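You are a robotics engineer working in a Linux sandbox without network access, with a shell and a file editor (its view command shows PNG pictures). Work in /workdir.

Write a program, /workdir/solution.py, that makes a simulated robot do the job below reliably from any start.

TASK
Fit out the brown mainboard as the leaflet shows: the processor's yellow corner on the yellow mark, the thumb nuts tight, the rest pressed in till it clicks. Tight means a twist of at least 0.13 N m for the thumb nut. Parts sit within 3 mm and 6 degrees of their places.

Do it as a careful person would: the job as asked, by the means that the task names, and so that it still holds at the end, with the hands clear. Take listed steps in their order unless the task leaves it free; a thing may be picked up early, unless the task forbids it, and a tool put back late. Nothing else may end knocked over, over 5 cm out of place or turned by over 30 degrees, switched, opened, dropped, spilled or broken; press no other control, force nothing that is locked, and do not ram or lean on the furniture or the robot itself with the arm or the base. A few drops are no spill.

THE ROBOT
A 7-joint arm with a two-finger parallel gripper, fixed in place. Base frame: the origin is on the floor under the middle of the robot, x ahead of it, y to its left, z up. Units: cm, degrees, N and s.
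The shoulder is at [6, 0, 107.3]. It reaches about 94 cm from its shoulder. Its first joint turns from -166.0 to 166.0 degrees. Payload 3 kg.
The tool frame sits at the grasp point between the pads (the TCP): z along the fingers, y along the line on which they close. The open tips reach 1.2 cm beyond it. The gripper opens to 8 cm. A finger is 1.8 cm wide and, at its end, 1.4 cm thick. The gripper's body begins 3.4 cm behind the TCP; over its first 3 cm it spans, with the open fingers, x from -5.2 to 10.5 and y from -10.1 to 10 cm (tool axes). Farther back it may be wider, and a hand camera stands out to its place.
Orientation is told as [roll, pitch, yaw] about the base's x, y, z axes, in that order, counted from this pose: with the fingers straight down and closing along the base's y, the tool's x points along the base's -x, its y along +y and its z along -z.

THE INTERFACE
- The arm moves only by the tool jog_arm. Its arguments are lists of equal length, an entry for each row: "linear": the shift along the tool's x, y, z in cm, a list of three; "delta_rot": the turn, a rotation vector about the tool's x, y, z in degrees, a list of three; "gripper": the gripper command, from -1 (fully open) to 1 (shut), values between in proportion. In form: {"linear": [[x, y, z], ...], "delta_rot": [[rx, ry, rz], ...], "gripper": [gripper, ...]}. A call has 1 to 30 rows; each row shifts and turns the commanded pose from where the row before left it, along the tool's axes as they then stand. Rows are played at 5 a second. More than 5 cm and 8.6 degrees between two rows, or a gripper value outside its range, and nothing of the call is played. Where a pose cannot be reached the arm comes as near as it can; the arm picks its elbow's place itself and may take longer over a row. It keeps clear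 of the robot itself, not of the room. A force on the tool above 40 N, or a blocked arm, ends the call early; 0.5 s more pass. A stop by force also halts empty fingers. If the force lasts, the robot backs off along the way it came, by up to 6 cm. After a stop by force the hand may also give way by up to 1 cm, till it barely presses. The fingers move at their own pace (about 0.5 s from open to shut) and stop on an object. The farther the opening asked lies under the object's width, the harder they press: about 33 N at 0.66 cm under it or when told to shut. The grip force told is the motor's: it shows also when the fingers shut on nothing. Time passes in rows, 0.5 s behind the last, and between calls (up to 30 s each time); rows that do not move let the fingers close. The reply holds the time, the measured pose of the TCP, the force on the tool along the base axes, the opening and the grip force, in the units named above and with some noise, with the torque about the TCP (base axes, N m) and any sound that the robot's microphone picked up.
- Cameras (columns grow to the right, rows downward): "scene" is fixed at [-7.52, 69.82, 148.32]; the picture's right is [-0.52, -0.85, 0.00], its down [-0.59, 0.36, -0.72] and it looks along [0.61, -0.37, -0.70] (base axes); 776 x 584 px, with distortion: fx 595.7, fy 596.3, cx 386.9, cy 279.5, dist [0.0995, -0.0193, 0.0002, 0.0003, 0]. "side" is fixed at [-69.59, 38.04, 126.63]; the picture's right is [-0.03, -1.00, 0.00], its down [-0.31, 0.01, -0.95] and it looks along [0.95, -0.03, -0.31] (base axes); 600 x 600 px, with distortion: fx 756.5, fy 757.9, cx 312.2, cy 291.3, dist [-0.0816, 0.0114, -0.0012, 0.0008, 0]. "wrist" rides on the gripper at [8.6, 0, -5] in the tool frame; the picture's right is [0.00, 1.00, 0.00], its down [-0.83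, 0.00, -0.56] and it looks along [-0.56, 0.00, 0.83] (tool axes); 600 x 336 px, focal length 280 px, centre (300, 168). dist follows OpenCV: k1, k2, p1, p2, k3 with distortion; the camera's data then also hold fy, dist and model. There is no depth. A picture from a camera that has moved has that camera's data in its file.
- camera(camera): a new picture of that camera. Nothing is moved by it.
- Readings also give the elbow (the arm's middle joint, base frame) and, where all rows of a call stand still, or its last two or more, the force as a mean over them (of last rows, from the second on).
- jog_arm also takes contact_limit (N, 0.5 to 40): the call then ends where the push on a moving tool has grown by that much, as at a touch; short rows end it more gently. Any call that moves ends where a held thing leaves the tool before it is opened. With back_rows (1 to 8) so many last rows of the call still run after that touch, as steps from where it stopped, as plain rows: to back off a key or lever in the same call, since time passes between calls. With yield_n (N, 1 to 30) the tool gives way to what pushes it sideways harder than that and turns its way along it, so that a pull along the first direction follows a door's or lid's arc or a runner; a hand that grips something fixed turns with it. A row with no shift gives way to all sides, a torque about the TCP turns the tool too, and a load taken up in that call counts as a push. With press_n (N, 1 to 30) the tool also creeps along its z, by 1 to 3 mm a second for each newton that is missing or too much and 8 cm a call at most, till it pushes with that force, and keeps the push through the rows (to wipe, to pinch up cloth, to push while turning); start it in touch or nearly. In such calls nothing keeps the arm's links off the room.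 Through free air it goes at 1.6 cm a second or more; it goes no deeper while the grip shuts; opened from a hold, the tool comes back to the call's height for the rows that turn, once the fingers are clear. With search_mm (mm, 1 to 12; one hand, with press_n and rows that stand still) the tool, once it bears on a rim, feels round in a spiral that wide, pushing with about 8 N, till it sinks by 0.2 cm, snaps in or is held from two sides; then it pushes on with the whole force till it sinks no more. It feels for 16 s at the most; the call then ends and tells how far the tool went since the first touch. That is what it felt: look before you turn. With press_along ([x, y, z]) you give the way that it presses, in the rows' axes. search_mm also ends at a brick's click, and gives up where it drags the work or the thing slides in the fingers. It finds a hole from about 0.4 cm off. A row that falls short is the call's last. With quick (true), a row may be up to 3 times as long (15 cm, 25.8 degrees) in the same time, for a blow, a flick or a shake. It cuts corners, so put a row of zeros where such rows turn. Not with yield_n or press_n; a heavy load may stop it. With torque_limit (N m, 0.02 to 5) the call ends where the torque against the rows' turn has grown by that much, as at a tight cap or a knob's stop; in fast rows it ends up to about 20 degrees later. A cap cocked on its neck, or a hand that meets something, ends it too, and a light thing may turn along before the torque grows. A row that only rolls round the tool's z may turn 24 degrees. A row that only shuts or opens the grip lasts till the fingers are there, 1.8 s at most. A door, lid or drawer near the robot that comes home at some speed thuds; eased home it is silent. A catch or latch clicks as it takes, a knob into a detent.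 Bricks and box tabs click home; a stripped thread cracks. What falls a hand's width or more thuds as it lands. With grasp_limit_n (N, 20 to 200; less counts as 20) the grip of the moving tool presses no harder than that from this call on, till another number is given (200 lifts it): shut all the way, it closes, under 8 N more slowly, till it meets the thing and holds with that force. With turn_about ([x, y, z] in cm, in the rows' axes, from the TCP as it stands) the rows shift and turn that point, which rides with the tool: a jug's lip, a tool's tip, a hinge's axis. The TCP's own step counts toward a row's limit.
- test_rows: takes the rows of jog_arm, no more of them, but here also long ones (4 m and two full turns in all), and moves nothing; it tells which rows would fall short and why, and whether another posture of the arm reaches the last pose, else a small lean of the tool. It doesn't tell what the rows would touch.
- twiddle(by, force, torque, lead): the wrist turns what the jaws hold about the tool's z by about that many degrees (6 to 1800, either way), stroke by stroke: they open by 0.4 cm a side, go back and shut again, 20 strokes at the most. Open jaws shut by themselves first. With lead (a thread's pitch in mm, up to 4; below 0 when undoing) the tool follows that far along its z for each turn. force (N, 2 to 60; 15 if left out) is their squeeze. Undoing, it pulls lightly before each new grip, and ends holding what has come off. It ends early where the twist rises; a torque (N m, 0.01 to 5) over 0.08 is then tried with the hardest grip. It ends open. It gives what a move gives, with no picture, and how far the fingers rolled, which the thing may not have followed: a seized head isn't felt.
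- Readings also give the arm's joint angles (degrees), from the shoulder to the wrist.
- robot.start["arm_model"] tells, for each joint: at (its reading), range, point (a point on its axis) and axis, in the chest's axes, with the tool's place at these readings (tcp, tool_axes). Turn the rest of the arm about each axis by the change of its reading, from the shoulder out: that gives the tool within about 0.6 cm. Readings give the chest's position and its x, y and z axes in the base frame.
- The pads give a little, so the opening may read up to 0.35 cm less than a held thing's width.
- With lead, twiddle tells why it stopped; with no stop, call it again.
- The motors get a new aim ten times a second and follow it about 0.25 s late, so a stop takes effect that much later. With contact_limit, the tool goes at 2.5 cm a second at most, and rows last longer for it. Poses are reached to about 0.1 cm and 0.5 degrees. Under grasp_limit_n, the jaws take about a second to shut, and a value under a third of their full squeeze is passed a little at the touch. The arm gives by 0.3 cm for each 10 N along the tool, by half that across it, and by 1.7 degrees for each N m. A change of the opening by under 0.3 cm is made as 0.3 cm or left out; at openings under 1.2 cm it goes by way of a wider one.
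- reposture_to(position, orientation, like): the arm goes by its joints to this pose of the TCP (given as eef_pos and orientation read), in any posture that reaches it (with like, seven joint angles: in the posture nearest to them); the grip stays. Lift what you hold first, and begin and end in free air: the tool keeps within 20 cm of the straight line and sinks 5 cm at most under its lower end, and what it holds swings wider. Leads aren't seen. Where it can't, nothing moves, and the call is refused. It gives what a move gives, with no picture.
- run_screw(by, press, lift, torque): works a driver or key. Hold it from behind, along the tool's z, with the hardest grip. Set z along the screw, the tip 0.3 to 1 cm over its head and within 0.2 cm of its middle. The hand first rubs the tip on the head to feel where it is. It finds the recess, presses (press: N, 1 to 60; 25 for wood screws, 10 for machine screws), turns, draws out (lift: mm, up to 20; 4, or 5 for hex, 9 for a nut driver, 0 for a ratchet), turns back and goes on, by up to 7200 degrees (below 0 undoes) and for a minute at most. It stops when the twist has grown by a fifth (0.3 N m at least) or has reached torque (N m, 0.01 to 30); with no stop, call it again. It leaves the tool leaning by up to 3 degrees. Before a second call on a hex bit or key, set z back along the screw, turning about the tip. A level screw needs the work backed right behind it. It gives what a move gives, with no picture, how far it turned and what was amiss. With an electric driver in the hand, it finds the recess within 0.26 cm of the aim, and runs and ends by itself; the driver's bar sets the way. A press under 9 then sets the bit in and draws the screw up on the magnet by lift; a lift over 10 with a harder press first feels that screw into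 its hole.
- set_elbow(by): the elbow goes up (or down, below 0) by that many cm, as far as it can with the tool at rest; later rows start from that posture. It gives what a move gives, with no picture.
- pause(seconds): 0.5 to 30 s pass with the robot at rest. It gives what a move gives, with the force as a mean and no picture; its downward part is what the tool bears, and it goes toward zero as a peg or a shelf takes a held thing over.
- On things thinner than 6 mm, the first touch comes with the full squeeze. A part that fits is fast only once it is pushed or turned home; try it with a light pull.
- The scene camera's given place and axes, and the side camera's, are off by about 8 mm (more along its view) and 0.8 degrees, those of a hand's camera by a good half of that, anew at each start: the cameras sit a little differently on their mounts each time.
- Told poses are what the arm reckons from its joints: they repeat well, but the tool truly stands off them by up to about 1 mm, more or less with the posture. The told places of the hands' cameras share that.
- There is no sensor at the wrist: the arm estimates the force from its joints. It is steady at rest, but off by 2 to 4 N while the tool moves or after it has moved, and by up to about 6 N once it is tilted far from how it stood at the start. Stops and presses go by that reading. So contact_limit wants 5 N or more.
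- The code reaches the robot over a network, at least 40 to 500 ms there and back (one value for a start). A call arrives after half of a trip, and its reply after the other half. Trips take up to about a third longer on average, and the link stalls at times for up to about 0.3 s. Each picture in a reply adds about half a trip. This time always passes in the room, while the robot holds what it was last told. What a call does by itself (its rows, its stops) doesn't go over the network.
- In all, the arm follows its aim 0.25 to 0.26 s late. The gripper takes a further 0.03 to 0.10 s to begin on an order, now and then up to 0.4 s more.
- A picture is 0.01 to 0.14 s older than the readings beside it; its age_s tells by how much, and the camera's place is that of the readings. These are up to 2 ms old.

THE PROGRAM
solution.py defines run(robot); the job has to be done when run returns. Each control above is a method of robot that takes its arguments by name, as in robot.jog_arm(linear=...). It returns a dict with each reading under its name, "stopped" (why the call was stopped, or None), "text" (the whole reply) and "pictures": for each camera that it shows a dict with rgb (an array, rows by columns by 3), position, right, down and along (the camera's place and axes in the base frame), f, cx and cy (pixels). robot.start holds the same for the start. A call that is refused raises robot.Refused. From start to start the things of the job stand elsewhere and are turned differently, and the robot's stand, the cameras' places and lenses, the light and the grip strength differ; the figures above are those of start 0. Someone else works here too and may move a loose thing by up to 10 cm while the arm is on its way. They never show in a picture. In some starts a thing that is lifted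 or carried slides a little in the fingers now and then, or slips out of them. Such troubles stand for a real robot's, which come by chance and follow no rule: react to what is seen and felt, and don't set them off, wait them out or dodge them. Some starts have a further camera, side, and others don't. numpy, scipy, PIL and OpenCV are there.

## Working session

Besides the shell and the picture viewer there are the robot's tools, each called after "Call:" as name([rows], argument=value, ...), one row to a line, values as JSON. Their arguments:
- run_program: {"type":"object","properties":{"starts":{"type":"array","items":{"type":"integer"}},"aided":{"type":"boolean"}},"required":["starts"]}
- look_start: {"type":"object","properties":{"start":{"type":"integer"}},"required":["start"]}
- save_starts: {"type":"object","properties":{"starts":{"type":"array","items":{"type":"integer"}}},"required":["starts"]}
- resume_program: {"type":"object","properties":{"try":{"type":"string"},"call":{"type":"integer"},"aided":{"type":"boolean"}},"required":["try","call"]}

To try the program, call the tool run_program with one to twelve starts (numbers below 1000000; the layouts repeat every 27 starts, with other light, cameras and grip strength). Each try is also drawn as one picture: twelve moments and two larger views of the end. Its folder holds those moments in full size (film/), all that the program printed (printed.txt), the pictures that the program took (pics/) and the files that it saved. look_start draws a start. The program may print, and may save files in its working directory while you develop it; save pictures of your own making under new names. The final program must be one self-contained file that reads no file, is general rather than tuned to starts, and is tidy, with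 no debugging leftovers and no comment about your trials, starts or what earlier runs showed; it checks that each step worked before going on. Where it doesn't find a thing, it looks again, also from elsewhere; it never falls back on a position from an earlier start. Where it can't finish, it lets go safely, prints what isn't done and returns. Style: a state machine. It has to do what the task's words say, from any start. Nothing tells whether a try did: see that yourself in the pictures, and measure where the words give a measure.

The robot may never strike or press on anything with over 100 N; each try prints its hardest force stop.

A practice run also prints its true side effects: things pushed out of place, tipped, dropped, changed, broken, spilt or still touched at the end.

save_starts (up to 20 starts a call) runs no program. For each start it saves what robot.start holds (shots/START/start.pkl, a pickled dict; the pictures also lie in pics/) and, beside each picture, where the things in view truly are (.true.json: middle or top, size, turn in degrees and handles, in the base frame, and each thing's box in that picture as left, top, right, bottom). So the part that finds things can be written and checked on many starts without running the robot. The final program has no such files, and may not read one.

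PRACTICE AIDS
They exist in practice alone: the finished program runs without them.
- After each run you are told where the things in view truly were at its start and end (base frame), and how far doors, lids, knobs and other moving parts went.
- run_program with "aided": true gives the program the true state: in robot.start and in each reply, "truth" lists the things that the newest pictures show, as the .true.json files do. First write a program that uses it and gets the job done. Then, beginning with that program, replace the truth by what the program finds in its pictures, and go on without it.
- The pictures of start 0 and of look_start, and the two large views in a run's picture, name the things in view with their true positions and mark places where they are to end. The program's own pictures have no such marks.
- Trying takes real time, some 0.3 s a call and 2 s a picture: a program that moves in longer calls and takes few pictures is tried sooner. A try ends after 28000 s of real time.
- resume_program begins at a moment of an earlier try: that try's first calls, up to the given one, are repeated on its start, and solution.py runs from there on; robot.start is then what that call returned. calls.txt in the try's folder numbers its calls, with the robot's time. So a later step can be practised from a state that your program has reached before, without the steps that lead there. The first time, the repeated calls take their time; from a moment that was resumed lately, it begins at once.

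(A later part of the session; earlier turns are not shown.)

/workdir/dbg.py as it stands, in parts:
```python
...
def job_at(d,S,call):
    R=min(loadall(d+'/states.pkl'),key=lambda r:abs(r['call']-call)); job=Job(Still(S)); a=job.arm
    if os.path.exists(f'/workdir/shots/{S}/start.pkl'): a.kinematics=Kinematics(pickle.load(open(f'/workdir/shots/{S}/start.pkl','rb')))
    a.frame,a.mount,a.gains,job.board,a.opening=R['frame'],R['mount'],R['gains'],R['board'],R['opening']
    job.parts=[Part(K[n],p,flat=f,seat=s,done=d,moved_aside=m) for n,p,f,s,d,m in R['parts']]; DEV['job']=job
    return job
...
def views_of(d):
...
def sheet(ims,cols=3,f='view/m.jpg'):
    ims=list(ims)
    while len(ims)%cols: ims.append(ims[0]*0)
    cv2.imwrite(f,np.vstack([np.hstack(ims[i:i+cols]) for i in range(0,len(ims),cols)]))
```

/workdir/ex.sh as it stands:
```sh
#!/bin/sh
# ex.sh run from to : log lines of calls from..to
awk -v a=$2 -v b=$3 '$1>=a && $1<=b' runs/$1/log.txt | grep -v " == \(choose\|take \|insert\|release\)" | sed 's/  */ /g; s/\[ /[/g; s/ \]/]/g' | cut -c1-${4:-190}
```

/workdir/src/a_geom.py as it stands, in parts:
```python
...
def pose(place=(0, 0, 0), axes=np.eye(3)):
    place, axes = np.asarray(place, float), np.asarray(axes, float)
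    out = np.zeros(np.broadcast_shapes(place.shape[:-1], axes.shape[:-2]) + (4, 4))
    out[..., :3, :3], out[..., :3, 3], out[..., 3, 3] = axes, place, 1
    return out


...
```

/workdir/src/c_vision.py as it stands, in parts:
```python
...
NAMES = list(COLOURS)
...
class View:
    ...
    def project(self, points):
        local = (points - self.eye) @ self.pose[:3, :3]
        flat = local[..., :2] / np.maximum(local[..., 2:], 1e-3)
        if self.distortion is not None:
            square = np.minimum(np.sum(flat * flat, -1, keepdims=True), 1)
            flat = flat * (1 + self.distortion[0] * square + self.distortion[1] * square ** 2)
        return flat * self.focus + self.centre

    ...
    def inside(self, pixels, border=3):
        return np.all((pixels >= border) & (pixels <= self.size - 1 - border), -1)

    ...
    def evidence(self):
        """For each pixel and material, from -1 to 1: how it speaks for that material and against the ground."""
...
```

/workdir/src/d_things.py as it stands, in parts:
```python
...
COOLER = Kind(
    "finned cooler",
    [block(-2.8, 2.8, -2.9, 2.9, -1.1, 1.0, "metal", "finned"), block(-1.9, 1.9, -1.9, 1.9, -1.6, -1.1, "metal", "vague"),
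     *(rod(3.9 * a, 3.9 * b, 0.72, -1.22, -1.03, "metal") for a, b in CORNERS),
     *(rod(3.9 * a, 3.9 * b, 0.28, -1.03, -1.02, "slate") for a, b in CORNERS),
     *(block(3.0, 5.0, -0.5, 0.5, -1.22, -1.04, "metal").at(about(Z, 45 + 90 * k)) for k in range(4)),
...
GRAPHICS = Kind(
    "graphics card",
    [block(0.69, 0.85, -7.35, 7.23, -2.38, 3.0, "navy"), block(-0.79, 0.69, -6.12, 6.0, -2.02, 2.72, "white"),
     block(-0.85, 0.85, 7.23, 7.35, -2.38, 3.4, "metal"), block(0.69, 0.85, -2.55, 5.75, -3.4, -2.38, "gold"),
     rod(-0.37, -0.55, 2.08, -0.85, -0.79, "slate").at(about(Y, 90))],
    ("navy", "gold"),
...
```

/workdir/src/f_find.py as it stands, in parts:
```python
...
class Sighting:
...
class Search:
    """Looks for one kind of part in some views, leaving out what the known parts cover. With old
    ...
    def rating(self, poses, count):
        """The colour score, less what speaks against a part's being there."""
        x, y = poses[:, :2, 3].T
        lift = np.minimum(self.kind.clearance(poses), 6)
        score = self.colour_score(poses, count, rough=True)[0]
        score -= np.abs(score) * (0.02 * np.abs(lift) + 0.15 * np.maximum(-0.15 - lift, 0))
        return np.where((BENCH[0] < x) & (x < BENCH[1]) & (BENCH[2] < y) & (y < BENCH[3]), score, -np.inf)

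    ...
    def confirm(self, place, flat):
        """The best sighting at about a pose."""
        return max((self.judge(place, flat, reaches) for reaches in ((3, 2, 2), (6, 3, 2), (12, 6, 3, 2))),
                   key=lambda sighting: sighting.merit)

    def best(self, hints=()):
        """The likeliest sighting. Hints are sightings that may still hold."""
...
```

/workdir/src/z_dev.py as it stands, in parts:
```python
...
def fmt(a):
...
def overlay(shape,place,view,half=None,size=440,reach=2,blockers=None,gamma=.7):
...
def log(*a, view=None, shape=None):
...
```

```bash
cd /workdir && sh ex.sh 016_start39 27 44 220; grep -E "^(36|37|38|39|40) " runs/016_start39/replies.txt | cut -c1-420; echo; sh ex.sh 016_start45 111 129 200; grep -E "^(12[3-8]) " runs/016_start45/replies.txt | cut -c1-420
```

```text
27 t58 #1 sight [sup 0.91 col 0.40 m 1.98 flat at [33.5 0. -0.9] up [0. -0. 1.]] orange fan
27 t58 #2 sight [sup 0.96 col 0.43 m 2.17 flat at [29. 13.3 0.2] up [0. 0. 1.]] memory stick
27 t58 #3 sight [sup 0.93 col 0.43 m 2.12 flat at [29. 9.3 0.2] up [0. -0. 1.]] memory stick
27 t58 #4 sight [sup 0.90 col 0.64 m 2.03 flat at [-37.4 7.3 -1.] up [0. -0. 1.]] blue drive
27 t58 #5 sight [sup 0.90 col 0.86 m 2.38 flat at [21.5 0. 0.1] up [0. -0. 1.]] finned cooler
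27 t58 #6 sight [sup 0.83 col 0.85 m 2.16 flat at [-37.2 -4.2 -0.9] up [-0. 0. 1.]] square heat sink
27 t58 #7 sight [sup 0.85 col 0.75 m 2.07 flat at [-29.1 -14.4 -0.6] up [-0. 0. 1.]] narrow heat sink
27 t58 #8 sight [sup 0.83 col 0.25 m 1.77 FREE at [-21.6 6.7 0.4] up [1. -0. -0.1]] graphics card
27 t58 #9 sight [sup 0.83 col 0.34 m 1.77 flat at [-25.7 13.4 -0.8] up [-1. 0. 0.]] network card
27 t58 #10 sight [sup 0.64 col 0.55 m 1.77 flat at [17.9 -9.4 -0.6] up [0. -0. 1.]] processor
27 t58 #11 sight [sup 0.87 col 0.77 m 1.85 flat at [32.6 -15. 0.3] up [-0. 0. 1.]] thumb nut
27 t58 #12 sight [sup 0.89 col 0.68 m 1.81 flat at [30.7 6.3 0.3] up [-0. -0. 1.]] thumb nut
27 t58 #13 sight [sup 0.72 col 0.75 m 1.65 flat at [27.6 -8.1 0.3] up [0. -0. 1.]] thumb nut
27 t58 #14 sight [sup 0.92 col 0.65 m 1.77 flat at [39.5 5.7 0.3] up [0. -0. 1.]] thumb nut
27 t58 #15 sight [sup 0.77 col 0.54 m 1.54 flat at [-23. -10.1 -0.6] up [-0. -0. 1.]] coin cell
27 t58 plan processor cost 0.7 roll 0 w 3.8 at [0. 0. 0.95] lean 0 yaw 1 -> seat [5. 2.2 0.5] lean 0 yaw 0
27 t58 == approach processor
29 t92 #16 hover [sup 0.89 col 0.37 m 1.66 flat at [18. -9.5 -0.6] up [0. -0. 1.]] d [0.06 -0.04 0.]r[-0. -0. -0.4]
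29 t92 hover2 [sup 0.72 col 0.51 m 1.88 flat at [18. -9.5 -0.6] up [0. 0. 1.]] d [0.05 -0.03 0.01]r[0.1 -0.1 -0.3]
33 t102 shut 3.63 3.76 [0.5 0.07 0.9] [-0.03 -0.04 0.01]r[-0.1 -0. 0.2]
34 t103 == carry processor
36 t106 #17 in hand [sup 0.69 n 166 at [5. 2.18 2.4]] d [-0. -0.02 0.04]r[0.1 -0.2 0.] 0 0.69 3.63
36 t106 #18 board [sup 0.74 n 507 at [-0.02 0. 0.02]] d [-0.02 0. 0.02]r[-0. 0. -0.] 0.74 0.74
39 t111 !! stopped in row 6: the force on the tool passed its limit at 40 N (the readings are from after the stop); the commanded pose is now the measured one
39 t111 lowered [0.03 -0.01 0.07]r[0.1 -0.1 -0.1] [-0.14 -0.71 3.6] False
41 t114 pushed [0.03 -0.02 0.05]r[0.1 -0.2 -0.2] [-0.28 -0.28 4.4] False
44 t117 #19 board [sup 0.79 n 621 at [-0.02 -0.01 0.01]] d [-0.02 -0.01 0.01]r[0. 0. -0.] 0.79 0.79
44 t117 #20 sits [sup 0.89 n 189 at [4.98 2.16 0.54]] d [0. -0.03 0.07]r[0. 0.1 -0.4]
44 t117 plan square heat sink cost 1.9 roll 0 w 3.8 at [-0. 0. 0.77] lean 0 yaw -6 -> seat [-8.8 -7.2 0.8] lean 0 yaw 90
44 t117 == approach square heat sink
36 camera {'camera': 'wrist'} taken
37 jog_arm {'linear': 2, 'gripper': 2, 'delta_rot': 2, 'contact_limit': 7.0} clock: 108.0 | eef_pos: [59.19, 25.96, 77.56] | orientation: [0.0, 0.0, 44.9] | contact_force: [-1.3, -1.4, 0.4] | wrist_torque: [0.0, -0.06, -0.04] | grip_width: 3.63 | finger_force: 32.0 | joint angles: [14.3, 36.2, 11.1, 116.2, -13.6, 28.9, -9.7] | elbow: [30.01, 7.8, 128.0] | joints allow a turn about the tool's z of: [170.0, -230.0] | c
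38 jog_arm {'linear': 2, 'gripper': 2, 'delta_rot': 2, 'contact_limit': 7.0} clock: 109.3 | eef_pos: [59.22, 26.12, 76.97] | orientation: [0.4, 0.0, 44.6] | contact_force: [-0.2, -0.8, 0.5] | wrist_torque: [0.02, -0.02, -0.01] | grip_width: 3.63 | finger_force: 31.6 | joint angles: [14.2, 37.1, 11.2, 115.6, -13.3, 28.5, -9.7] | elbow: [30.41, 7.81, 127.62] | joints allow a turn about the tool's z of: [170.0, -230.0] 
39 jog_arm {'linear': 6, 'gripper': 6, 'delta_rot': 6, 'contact_limit': 7.0} clock: 111.2 | eef_pos: [59.21, 25.98, 76.47] | orientation: [0.1, -0.1, 44.6] | contact_force: [-0.6, -0.4, 3.6] | wrist_torque: [-0.07, -0.09, -0.05] | grip_width: 3.63 | finger_force: 32.1 | joint angles: [14.6, 37.7, 10.7, 115.7, -13.9, 27.8, -9.2] | elbow: [30.49, 8.0, 127.39] | joints allow a turn about the tool's z of: [170.0, -230.0]
40 jog_arm {'linear': 2, 'gripper': 2, 'delta_rot': 2} clock: 112.4 | eef_pos: [59.2, 25.98, 76.47] | orientation: [0.0, -0.1, 44.6] | contact_force: [-0.6, -0.8, 2.7] | wrist_torque: [-0.09, -0.07, -0.07] | grip_width: 3.63 | finger_force: 31.2 | joint angles: [14.6, 37.7, 10.6, 115.7, -13.9, 27.8, -9.2] | elbow: [30.49, 8.0, 127.39] | joints allow a turn about the tool's z of: [170.0, -230.0] | chest position: [-0.

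111 t216 plan blue drive cost 2.5 roll 0 w 7.2 at [-0.4 -0.36 1.15] lean 7 yaw 2 -> seat [-2.4 3. 0.6] lean 7 yaw -90
111 t216 == approach blue drive
113 t221 #30 hover [sup 0.83 col 0.75 m 1.87 flat at [-34.4 -9.2 -1.] up [0. 0. 1.]] d [0.06 0.02 0.02]r[0. 0.1 -0.1]
113 t221 hover2 [sup 0.90 col 0.69 m 2.23 flat at [-34.5 -9.2 -1.] up [0. 0. 1.]] d [0.02 0.01 0.04]r[0.1 0.2 -0.1]
117 t230 shut 7.10 7.22 [1.55 1.13 -1.8] [0.02 0.01 0.04]r[0.4 -0.1 -0.2]
118 t231 == carry blue drive
120 t236 #31 in hand [sup 0.95 n 180 at [-2.36 2.97 2.5]] d [0.07 -0.03 0.01]r[-0.1 -0.1 0.1] 0 0.95 7.10
120 t236 #32 board [sup 0.87 n 449 at [-0. 0.02 -0.01]] d [-0. 0.02 -0.01]r[0. -0. 0.1] 0.87 0.87
123 t240 lowered [0.08 0.01 0.02]r[0.3 -0.1 0.3] [0.14 -0.99 4.3] False
126 t243 pushed [0.07 -0.01 -0.15]r[0.3 -0.2 0.3] [-1.47 -6.72 16.1] True
127 t244 !! stopped in row 2: the force on the tool passed its limit at 40 N (the readings are from after the stop); the commanded pose is now the measured one
129 t247 plan finned cooler cost 0.0 roll 0 w 5.6 at [0. 0. 0.3] lean 0 yaw 0 -> seat [5. 2.2 2.3] lean 0 yaw 0
129 t247 == approach finned cooler
123 jog_arm {'linear': 6, 'gripper': 6, 'delta_rot': 6, 'contact_limit': 7.0} clock: 240.3 | eef_pos: [61.07, 31.81, 76.74] | orientation: [0.1, 7.4, -44.6] | contact_force: [-0.6, -0.8, 4.3] | wrist_torque: [-0.07, 0.06, 0.13] | grip_width: 7.1 | finger_force: 34.3 | joint angles: [14.9, 43.7, 14.6, 103.9, -5.2, 35.9, 74.7] | elbow: [32.08, 9.11, 124.59] | joints allow a turn about the tool's z of: [80.0, -310.0] | 
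124 jog_arm {'linear': 2, 'gripper': 2, 'delta_rot': 2} clock: 241.3 | eef_pos: [61.08, 31.81, 76.71] | orientation: [0.2, 7.3, -44.6] | contact_force: [-2.5, -1.7, 9.0] | wrist_torque: [-0.09, 0.05, 0.14] | grip_width: 7.1 | finger_force: 34.2 | joint angles: [15.0, 43.7, 14.5, 103.9, -5.2, 35.8, 74.7] | elbow: [32.08, 9.11, 124.59] | joints allow a turn about the tool's z of: [80.0, -310.0] | chest position: [-0.01
125 jog_arm {'linear': 2, 'gripper': 2, 'delta_rot': 2} clock: 242.3 | eef_pos: [61.08, 31.83, 76.68] | orientation: [0.3, 7.3, -44.6] | contact_force: [-5.3, -3.1, 15.0] | wrist_torque: [-0.08, 0.0, 0.14] | grip_width: 7.1 | finger_force: 33.9 | joint angles: [15.0, 43.8, 14.5, 103.9, -5.2, 35.5, 74.7] | elbow: [32.08, 9.11, 124.59] | joints allow a turn about the tool's z of: [80.0, -310.0] | chest position: [-0.03
126 jog_arm {'linear': 2, 'gripper': 2, 'delta_rot': 2} clock: 243.3 | eef_pos: [61.05, 31.81, 76.57] | orientation: [0.1, 7.3, -44.6] | contact_force: [-5.8, -3.7, 16.1] | wrist_torque: [-0.04, 0.22, 0.13] | grip_width: 7.1 | finger_force: 33.7 | joint angles: [15.1, 43.9, 14.4, 103.8, -5.2, 35.8, 74.7] | elbow: [32.21, 9.19, 124.52] | joints allow a turn about the tool's z of: [80.0, -310.0] | chest position: [-0.0
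127 jog_arm {'linear': 2, 'gripper': 2, 'delta_rot': 2} clock: 244.5 | eef_pos: [61.03, 31.8, 76.63] | orientation: [0.3, 7.1, -44.6] | contact_force: [-0.7, -1.2, 0.6] | wrist_torque: [0.09, 0.11, 0.15] | grip_width: 7.1 | finger_force: 34.6 | joint angles: [15.1, 43.6, 14.3, 104.2, -5.2, 35.3, 74.8] | elbow: [32.06, 9.19, 124.69] | joints allow a turn about the tool's z of: [80.0, -310.0] | chest position: [-0.0, 0
128 jog_arm {'linear': 2, 'gripper': 2, 'delta_rot': 2} clock: 245.7 | eef_pos: [61.03, 31.81, 76.61] | orientation: [0.5, 7.1, -44.6] | contact_force: [0.6, -0.5, -0.2] | mean force: [0.14, -0.74, 1.08] | wrist_torque: [0.06, 0.14, 0.15] | grip_width: 7.81 | finger_force: 0.1 | joint angles: [15.1, 43.6, 14.4, 104.3, -5.2, 35.0, 74.7] | elbow: [32.06, 9.19, 124.69] | joints allow a turn about the tool's z of: [80.0,
```

```bash
cd /workdir && sh ex.sh 016_start51 174 290 170; echo; sh ex.sh 016_start51 540 600 170
```

```text
174 t342 plan finned cooler cost 0.0 roll 0 w 5.6 at [0. 0. 0.3] lean 0 yaw 0 -> seat [5. 2.2 2.3] lean 0 yaw 0
174 t342 == approach finned cooler
176 t346 #40 hover [sup 0.72 col 0.54 m 1.97 flat at [21.5 0. 0.] up [0. 0. 1.]] d [-0.05 0.01 -0.02]r[-0. 0. 0.]
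176 t346 hover2 [sup 0.81 col 0.75 m 2.45 flat at [21.5 0. 0.] up [0. 0. 1.]] d [-0.04 0. -0.02]r[-0. 0. -0.]
180 t356 shut 5.78 5.60 [0.07 1.2 0.4] [-0.03 -0.03 0.07]r[-0.3 0.1 -0.2]
181 t358 !! stopped in row 5: the held thing left the tool; the commanded pose is now the measured one
181 t358 == carry finned cooler
183 t360 == dropped finned cooler
183 t360 == search finned cooler
190 t375 #41 sight [sup 0.18 col 0.55 m 1.29 flat UNSURE at [12.3 15.4 0.] up [0. -0. 1.]] finned cooler
194 t384 #42 sight [sup 0.18 col 0.48 m 1.49 flat UNSURE at [12.4 15.9 0.] up [0. -0. 1.]] finned cooler
218 t417 #43 sight [sup 0.16 col 0.53 m 1.44 flat UNSURE at [17.6 12.3 -0.] up [0. 0. 1.]] finned cooler
222 t432 #44 sight [sup 0.15 col 0.48 m 1.54 flat UNSURE at [17.5 12. -0.] up [-0. 0. 1.]] finned cooler
222 t432 == uncover finned cooler
226 t449 #45 sight [sup 0.71 col 0.64 m 1.95 FREE at [-30.4 7.7 -1.1] up [1. 0.1 -0.]] network card
226 t449 plan network card cost 30.2 roll 0 w 5.2 at [1.54 -0.81 -0.18] lean 52 yaw 117 -> spot [-37. 11. 1.4] lean 45 yaw -60
226 t449 == approach network card
228 t464 #46 hover [sup 0.74 col 0.75 m 1.69 FREE at [-30.4 7.6 -1.] up [1. 0.1 0.]] d [-0.06 -0.04 0.12]r[1.3 -0.4 0.2]
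228 t464 hover2 [sup 0.69 col 0.66 m 1.97 FREE at [-30.4 7.6 -1.1] up [1. 0.1 -0.]] d [-0.02 -0.02 0.01]r[0.2 -0.2 0.1]
232 t474 shut 5.12 5.20 [-0.14 -0. 0.7] [-0.06 0.01 -0.02]r[0.1 0.2 0.3]
233 t475 == carry network card
236 t483 #47 in hand [sup 0.66 n 77 at [-37.03 11. 3.05]] d [-0.01 0. 0.16]r[0. 0. -0.] 0 0.66 5.12
236 t483 == set_down network card
239 t486 lowered [0.11 -0.12 -0.11]r[0.2 -0. 0.2] [-0.28 -0.71 0.5] True
242 t489 == search finned cooler
267 t521 #48 sight [sup 0.84 col 0.57 m 2.16 flat at [21.5 0.1 0.1] up [-0. 0. 1.]] finned cooler
271 t536 #49 sight [sup 0.83 col 0.59 m 2.37 flat at [21.5 0.1 0.] up [-0. -0. 1.]] finned cooler
271 t536 plan finned cooler cost 0.0 roll 0 w 5.6 at [0. 0. 0.3] lean 0 yaw 0 -> seat [5. 2.2 2.3] lean 0 yaw 0
271 t536 == approach finned cooler
273 t547 #50 hover [sup 0.72 col 0.56 m 1.97 flat at [21.6 0.1 -0.] up [-0. -0. 1.]] d [0.01 0.02 -0.03]r[0. -0.1 -0.]
273 t547 hover2 [sup 0.79 col 0.59 m 2.40 flat at [21.5 0.1 0.] up [-0. -0. 1.]] d [0.01 -0. -0.02]r[0. -0. -0.]
277 t562 shut 5.78 5.60 [-0.57 1.27 -0.] [-0. 0.01 0.03]r[0.2 -0.2 -0.4]
278 t564 == carry finned cooler
280 t566 #51 in hand [sup 0.77 n 216 at [5. 2.27 5.11]] d [0.01 -0.05 0.01]r[-0.2 -0.2 0.1] 0 0.77 5.78
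280 t566 #52 board [sup 0.67 n 430 at [-0.02 0.06 -0.]] d [-0.02 0.06 -0.]r[-0. 0. 0.] 0.67 0.67
283 t572 lowered [0.03 0.07 0.01]r[0.2 0.2 -0.2] [0.28 1.84 -1.2] False
286 t575 pushed [0.02 0.1 -0.04]r[0.4 0.2 -0.1] [-1.56 -0.57 6.5] False
290 t579 #53 board [sup 0.67 n 539 at [-0.02 0.07 0.02]] d [-0.02 0.07 0.02]r[0. 0. -0.] 0.67 0.67
290 t579 #54 sits [sup 0.67 n 336 at [5. 2.39 2.3]] d [0.02 0.13 0.01]r[0.5 0.2 0.1]
290 t579 plan thumb nut cost 0.3 roll 0 w 1.7 at [0. 0.05 1.65] lean 7 yaw 32 -> seat [1.1 6.1 3.1] lean 8 yaw 45
290 t579 == approach thumb nut

542 t1205 shut 1.65 1.65 [1.27 2.26 -1.7] [0.01 0.01 -0.]r[-0.3 0.3 0.]
543 t1206 == carry graphics card
545 t1212 #97 in hand [sup 0.30 n 299 at [-6.27 3.32 5.9]] d [0.02 0.1 0.06]r[1. -0.1 0.] 0 0.30 1.65
545 t1212 #98 board [sup 0.94 n 56 at [0.08 -0.14 0.05]] d [0.08 -0.14 0.05]r[0. -0. -0.5] 0.78 0.94
548 t1217 lowered [-0.01 0. 0.65]r[-0.2 -0.2 -0.] [-0.35 -0.64 -0.5] False
560 t1228 pushed [-0.19 -0.15 0.23]r[0.7 -0.7 0.] [-2.05 -1.77 28.4] False
567 t1236 #99 board [sup 0.83 n 246 at [0.06 -0.16 -0.02]] d [-0.02 -0.02 -0.02]r[0. -0. 0.] 0.83 0.83
567 t1236 #100 sits [sup 0.31 n 296 at [-6.22 3.06 3.4]] d [-0.02 -0.02 -0.03]r[-1.5 -1.5 2.5]
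567 t1236 == search graphics card
574 t1250 #101 sight [sup 0.80 col 0.64 m 1.96 FREE at [-6.5 3.2 3.5] up [0.1 0.1 1.]] graphics card
578 t1259 #102 sight [sup 0.81 col 0.59 m 2.14 FREE at [-6.5 3.2 3.5] up [0.1 0.1 1.]] graphics card
578 t1259 plan graphics card cost 1.0 roll 0 w 1.6 at [0.02 3.08 0.26] lean 9 yaw -0 -> seat [-6.2 3.1 3.4] lean 0 yaw -0
578 t1259 == approach graphics card
580 t1268 #103 hover [sup 0.76 col 0.57 m 1.60 FREE at [-6.8 3.2 3.6] up [0. 0.1 1.]] d [-0.3 -0.02 0.03]r[-0.5 5.4 0.6]
580 t1268 hover2 [sup 0.77 col 0.60 m 2.12 FREE at [-6.5 3.2 3.5] up [0.1 0.1 1.]] d [-0.01 -0. 0.]r[0. -0.1 0.1]
584 t1280 shut 1.68 1.65 [1.62 1.63 -0.7] [-0.07 0.03 -0.06]r[0.1 0.3 0.2]
585 t1282 == carry graphics card
587 t1283 #104 in hand [sup 0.66 n 138 at [-6.11 3.02 5.88]] d [-0.01 0. 0.01]r[0. -0. -0.2] 0 0.66 1.68
587 t1283 #105 board [sup 0.81 n 312 at [0.06 -0.13 -0.01]] d [-0.01 0. -0.01]r[0. -0. 0.] 0.81 0.81
590 t1288 lowered [-0.02 0.06 0.09]r[-0.2 -0.2 0.4] [-1.06 0.07 -0.2] False
596 t1294 pushed [-0.03 0. -0.05]r[-0.1 -0.1 0.4] [-0.14 -4.24 14.] True
600 t1299 plan network card cost 13.8 roll 0 w 1.0 at [0.27 -0.93 0.53] lean 8 yaw 30 -> spot [-37. 11. 1.4] lean 7 yaw -30
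600 t1299 == approach network card
```

```bash
cd /workdir && cat > t29.py <<'EOF'
from dbg import *
d='runs/016_start51'; V=views_of(d); job=job_at(d,51,174)
job.part=[p for p in job.parts if p.kind is COOLER][0]; true=job.part.pose; job.part.pose=None
print(list(V))
vs=[V[c] for c in V if 183<c<=190]
sheet([cv2.resize((255*np.clip(v.image/200,0,1)**.7).astype(np.uint8)[:,:,::-1],(600,336)) for v in vs]+[cv2.cvtColor(((v.evidence[...,NAMES.index('metal')].astype(float)+1)*127).astype(np.uint8),cv2.COLOR_GRAY2BGR) for v in vs],3)
s=Search(COOLER,vs,job.others); print(fmt(s.confirm(true,True)), s.rating(true[None],600))
for k in range(3):
    b=s.best(); print(fmt(b), s.rating(b.pose[None],600))
EOF
OMP_NUM_THREADS=1 python t29.py
```

```text
[3, 5, 7, 9, 11, 13, 15, 17, 19, 21, 23, 25, 27, 29, 36, 45, 47, 54, 69, 76, 92, 94, 96, 103, 119, 121, 123, 131, 133, 135, 137, 139, 141, 148, 154, 156, 163, 176, 183, 185, 187, 190, 192, 194, 196, 198, 200, 202, 204, 206, 208, 210, 212, 214, 216, 218, 220, 222, 224, 226, 228, 236, 242, 244, 247, 249, 251, 253, 255, 257, 259, 261, 263, 265, 267, 269, 271, 273, 280, 290, 292, 299, 308, 326, 328, 335, 343, 361, 363, 370, 378, 396, 398, 405, 416, 434, 436, 443, 459, 466, 482, 489, 511, 519, 526, 532, 538, 545, 567, 569, 571, 574, 576, 578, 580, 587, 602, 609, 615, 618, 625]
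[sup 0.79 col 0.12 m 1.69 flat  at [21.5  0.  -0. ] up [0. 0. 1.]] [16.29]
[sup 0.19 col 0.47 m 1.28 flat UNSURE at [19.   5.6 -0.1] up [ 0. -0. -1.]] [43.48]
[sup 0.17 col 0.56 m 1.33 flat UNSURE at [12.1 15.6  0. ] up [-0. -0.  1.]] [44.77]
[sup 0.18 col 0.52 m 1.34 flat UNSURE at [11.9 15.   0. ] up [-0. -0.  1.]] [43.18]
```

View /workdir/view/m.jpg

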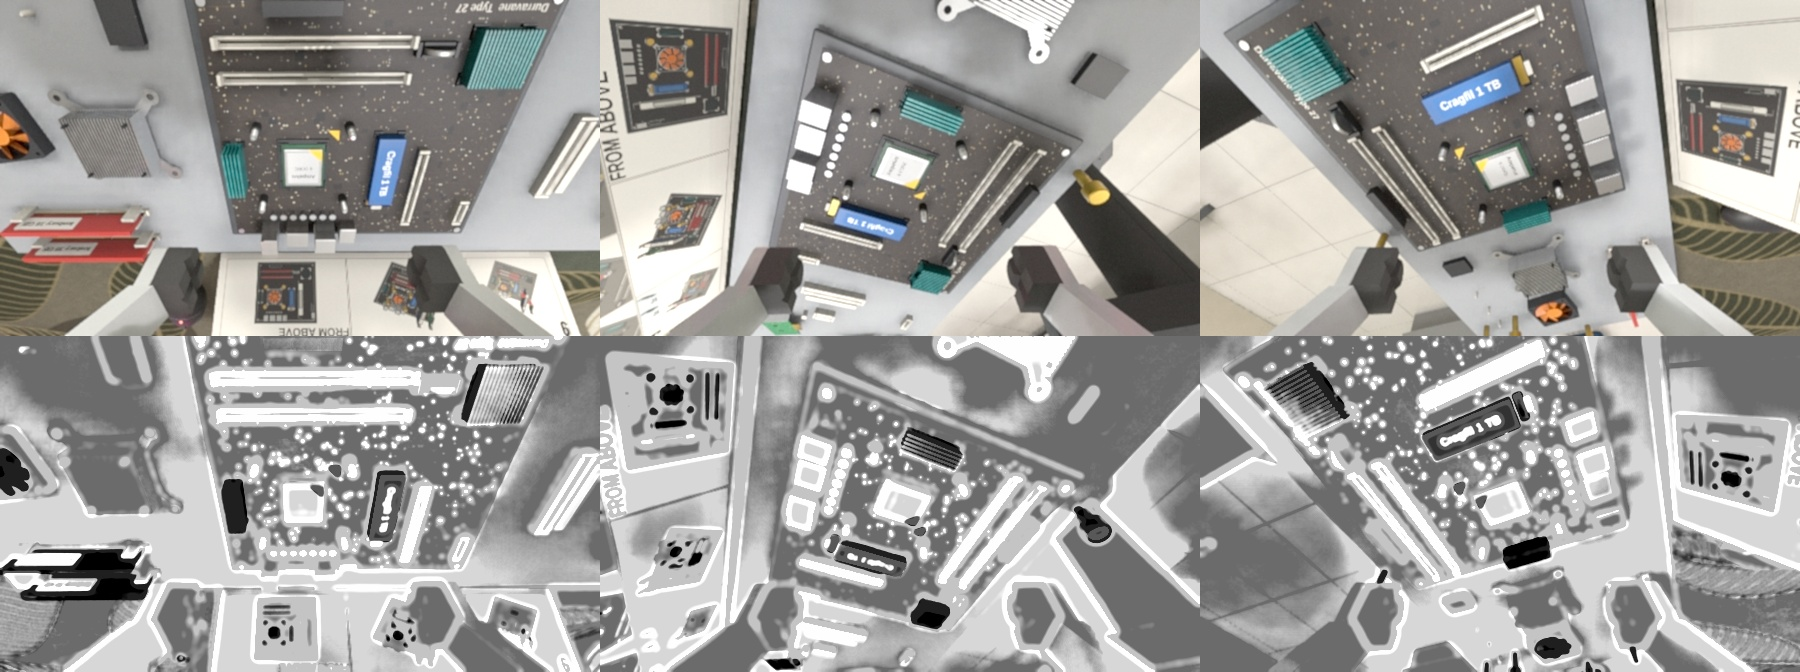

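```bash
cd /workdir && cat > t30.py <<'EOF'
from dbg import *
ims=[]
for d in ['runs/015_start9','runs/016_start39','runs/016_start44','runs/016_start28','runs/016_start34']:
    S=int(d.split('start')[1]); V=views_of(d); job=job_at(d,S,0)
    L=open(d+'/log.txt').read().split('\n'); a=int([l for l in L if '== survey' in l][0].split()[0]); b=int([l for l in L if ' sight ' in l][0].split()[0])
    sv=[V[c] for c in V if a<c<=b]
    job.part=[p for p in job.parts if p.kind is GRAPHICS][0]; ref=job.part.pose; job.part.pose=None
    s=Search(GRAPHICS,sv,job.others); h=s.confirm(pose(GRAPHICS.holders[0]),True); b=s.best([Sighting(pose(GRAPHICS.holders[0]),True)])
    print(d,'\n holder',fmt(h),'\n best',fmt(b),fmt(b.pose),'\n ref',fmt(s.confirm(ref,False)) if ref is not None else None,fmt(ref))
    p=b.pose if b.sure else ref if ref is not None else h.pose
    vs=sorted([v for v in sv if v.inside(v.project(p[:3,3]))],key=lambda v:np.linalg.norm(v.eye-p[:3,3]))[:2]
    for v in vs: ims+=[overlay(GRAPHICS.shape,p,v)]
    ims+=[overlay(GRAPHICS.shape,ref if ref is not None else p,vs[0])]
sheet(ims,3)
EOF
OMP_NUM_THREADS=1 python t30.py; grep -h "graphics" runs/015_start9/log.txt | head -5 | cut -c1-170
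```

```text
runs/015_start9 
 holder [sup 0.25 col 0.07 m 1.14 flat UNSURE at [-20.    0.7   1.8] up [-0. -0.  1.]] 
 best [sup 0.25 col 0.07 m 1.26 flat UNSURE at [-20.    0.7   1.8] up [-0. -0.  1.]] [-19.97   0.66   1.8 ]r[-0.  0. -3.] 
 ref [sup 0.34 col 0.08 m 1.12 FREE UNSURE at [-20.5   0.7   2.6] up [-0.  -0.1  1. ]] [-20.28   0.81   1.76]r[ 0.1 -0.3  0.1]
runs/016_start39 
 holder [sup 0.20 col 0.09 m 1.11 flat UNSURE at [-20.2   1.    1.8] up [0. 0. 1.]] 
 best [sup 0.67 col 0.70 m 1.86 FREE  at [-21.5   6.8   0.3] up [ 1.  -0.  -0.1]] [-21.52   6.77   0.33]r[  5.6 -96.    7. ] 
 ref [sup 0.70 col 0.70 m 1.88 FREE  at [-21.5   6.8   0.3] up [ 1.  -0.  -0.1]] [-21.58   6.75   0.41]r[  5.2 -96.4   7.2]
runs/016_start44 
 holder [sup 0.18 col 0.09 m 1.09 flat UNSURE at [-20.3   0.8   1.8] up [ 0. -0.  1.]] 
 best [sup 0.86 col 0.67 m 1.91 FREE  at [-21.4   2.5   2.5] up [ 0.1  0.  -1. ]] [-21.39   2.49   2.52]r[ -49.8 -167.1   -5.2] 
 ref [sup 0.79 col 0.74 m 1.94 FREE  at [-21.5   2.5   1.8] up [ 0.1 -0.   1. ]] [-21.46   2.51   1.81]r[  7.3  -4.3 146.7]
runs/016_start28 
 holder [sup 0.18 col -0.01 m 1.04 flat UNSURE at [-20.6   0.9   1.8] up [-0. -0.  1.]] 
 best [sup 0.86 col 0.70 m 2.01 FREE  at [-20.4   8.6   0.6] up [ 0.9 -0.1  0.3]] [-20.39   8.58   0.56]r[-15.1 -72.   -6.1] 
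 ref None None
runs/016_start34 
 holder [sup 0.16 col 0.03 m 1.04 flat UNSURE at [-20.4   0.9   1.8] up [-0. -0.  1.]] 
 best [sup 0.79 col 0.62 m 1.96 FREE  at [-21.6   5.2   0.3] up [ 1.  -0.1 -0.2]] [-21.61   5.23   0.27]r[  17.4 -103.    22.9] 
 ref None None
27 t66 #8 sight [sup 0.85 col 0.47 m 2.11 flat  at [-20.3   0.8   1.8] up [0. 0. 1.]] graphics card
396 t1079  plan graphics card cost 0.9 roll 0 w 1.6 at [0.02 3.08 0.26] lean 0 yaw 0 -> seat [-6.1  3.1  3.4] lean 0 yaw -0
396 t1079  == approach graphics card
398 t1082  == take graphics card
403 t1097  == carry graphics card
```

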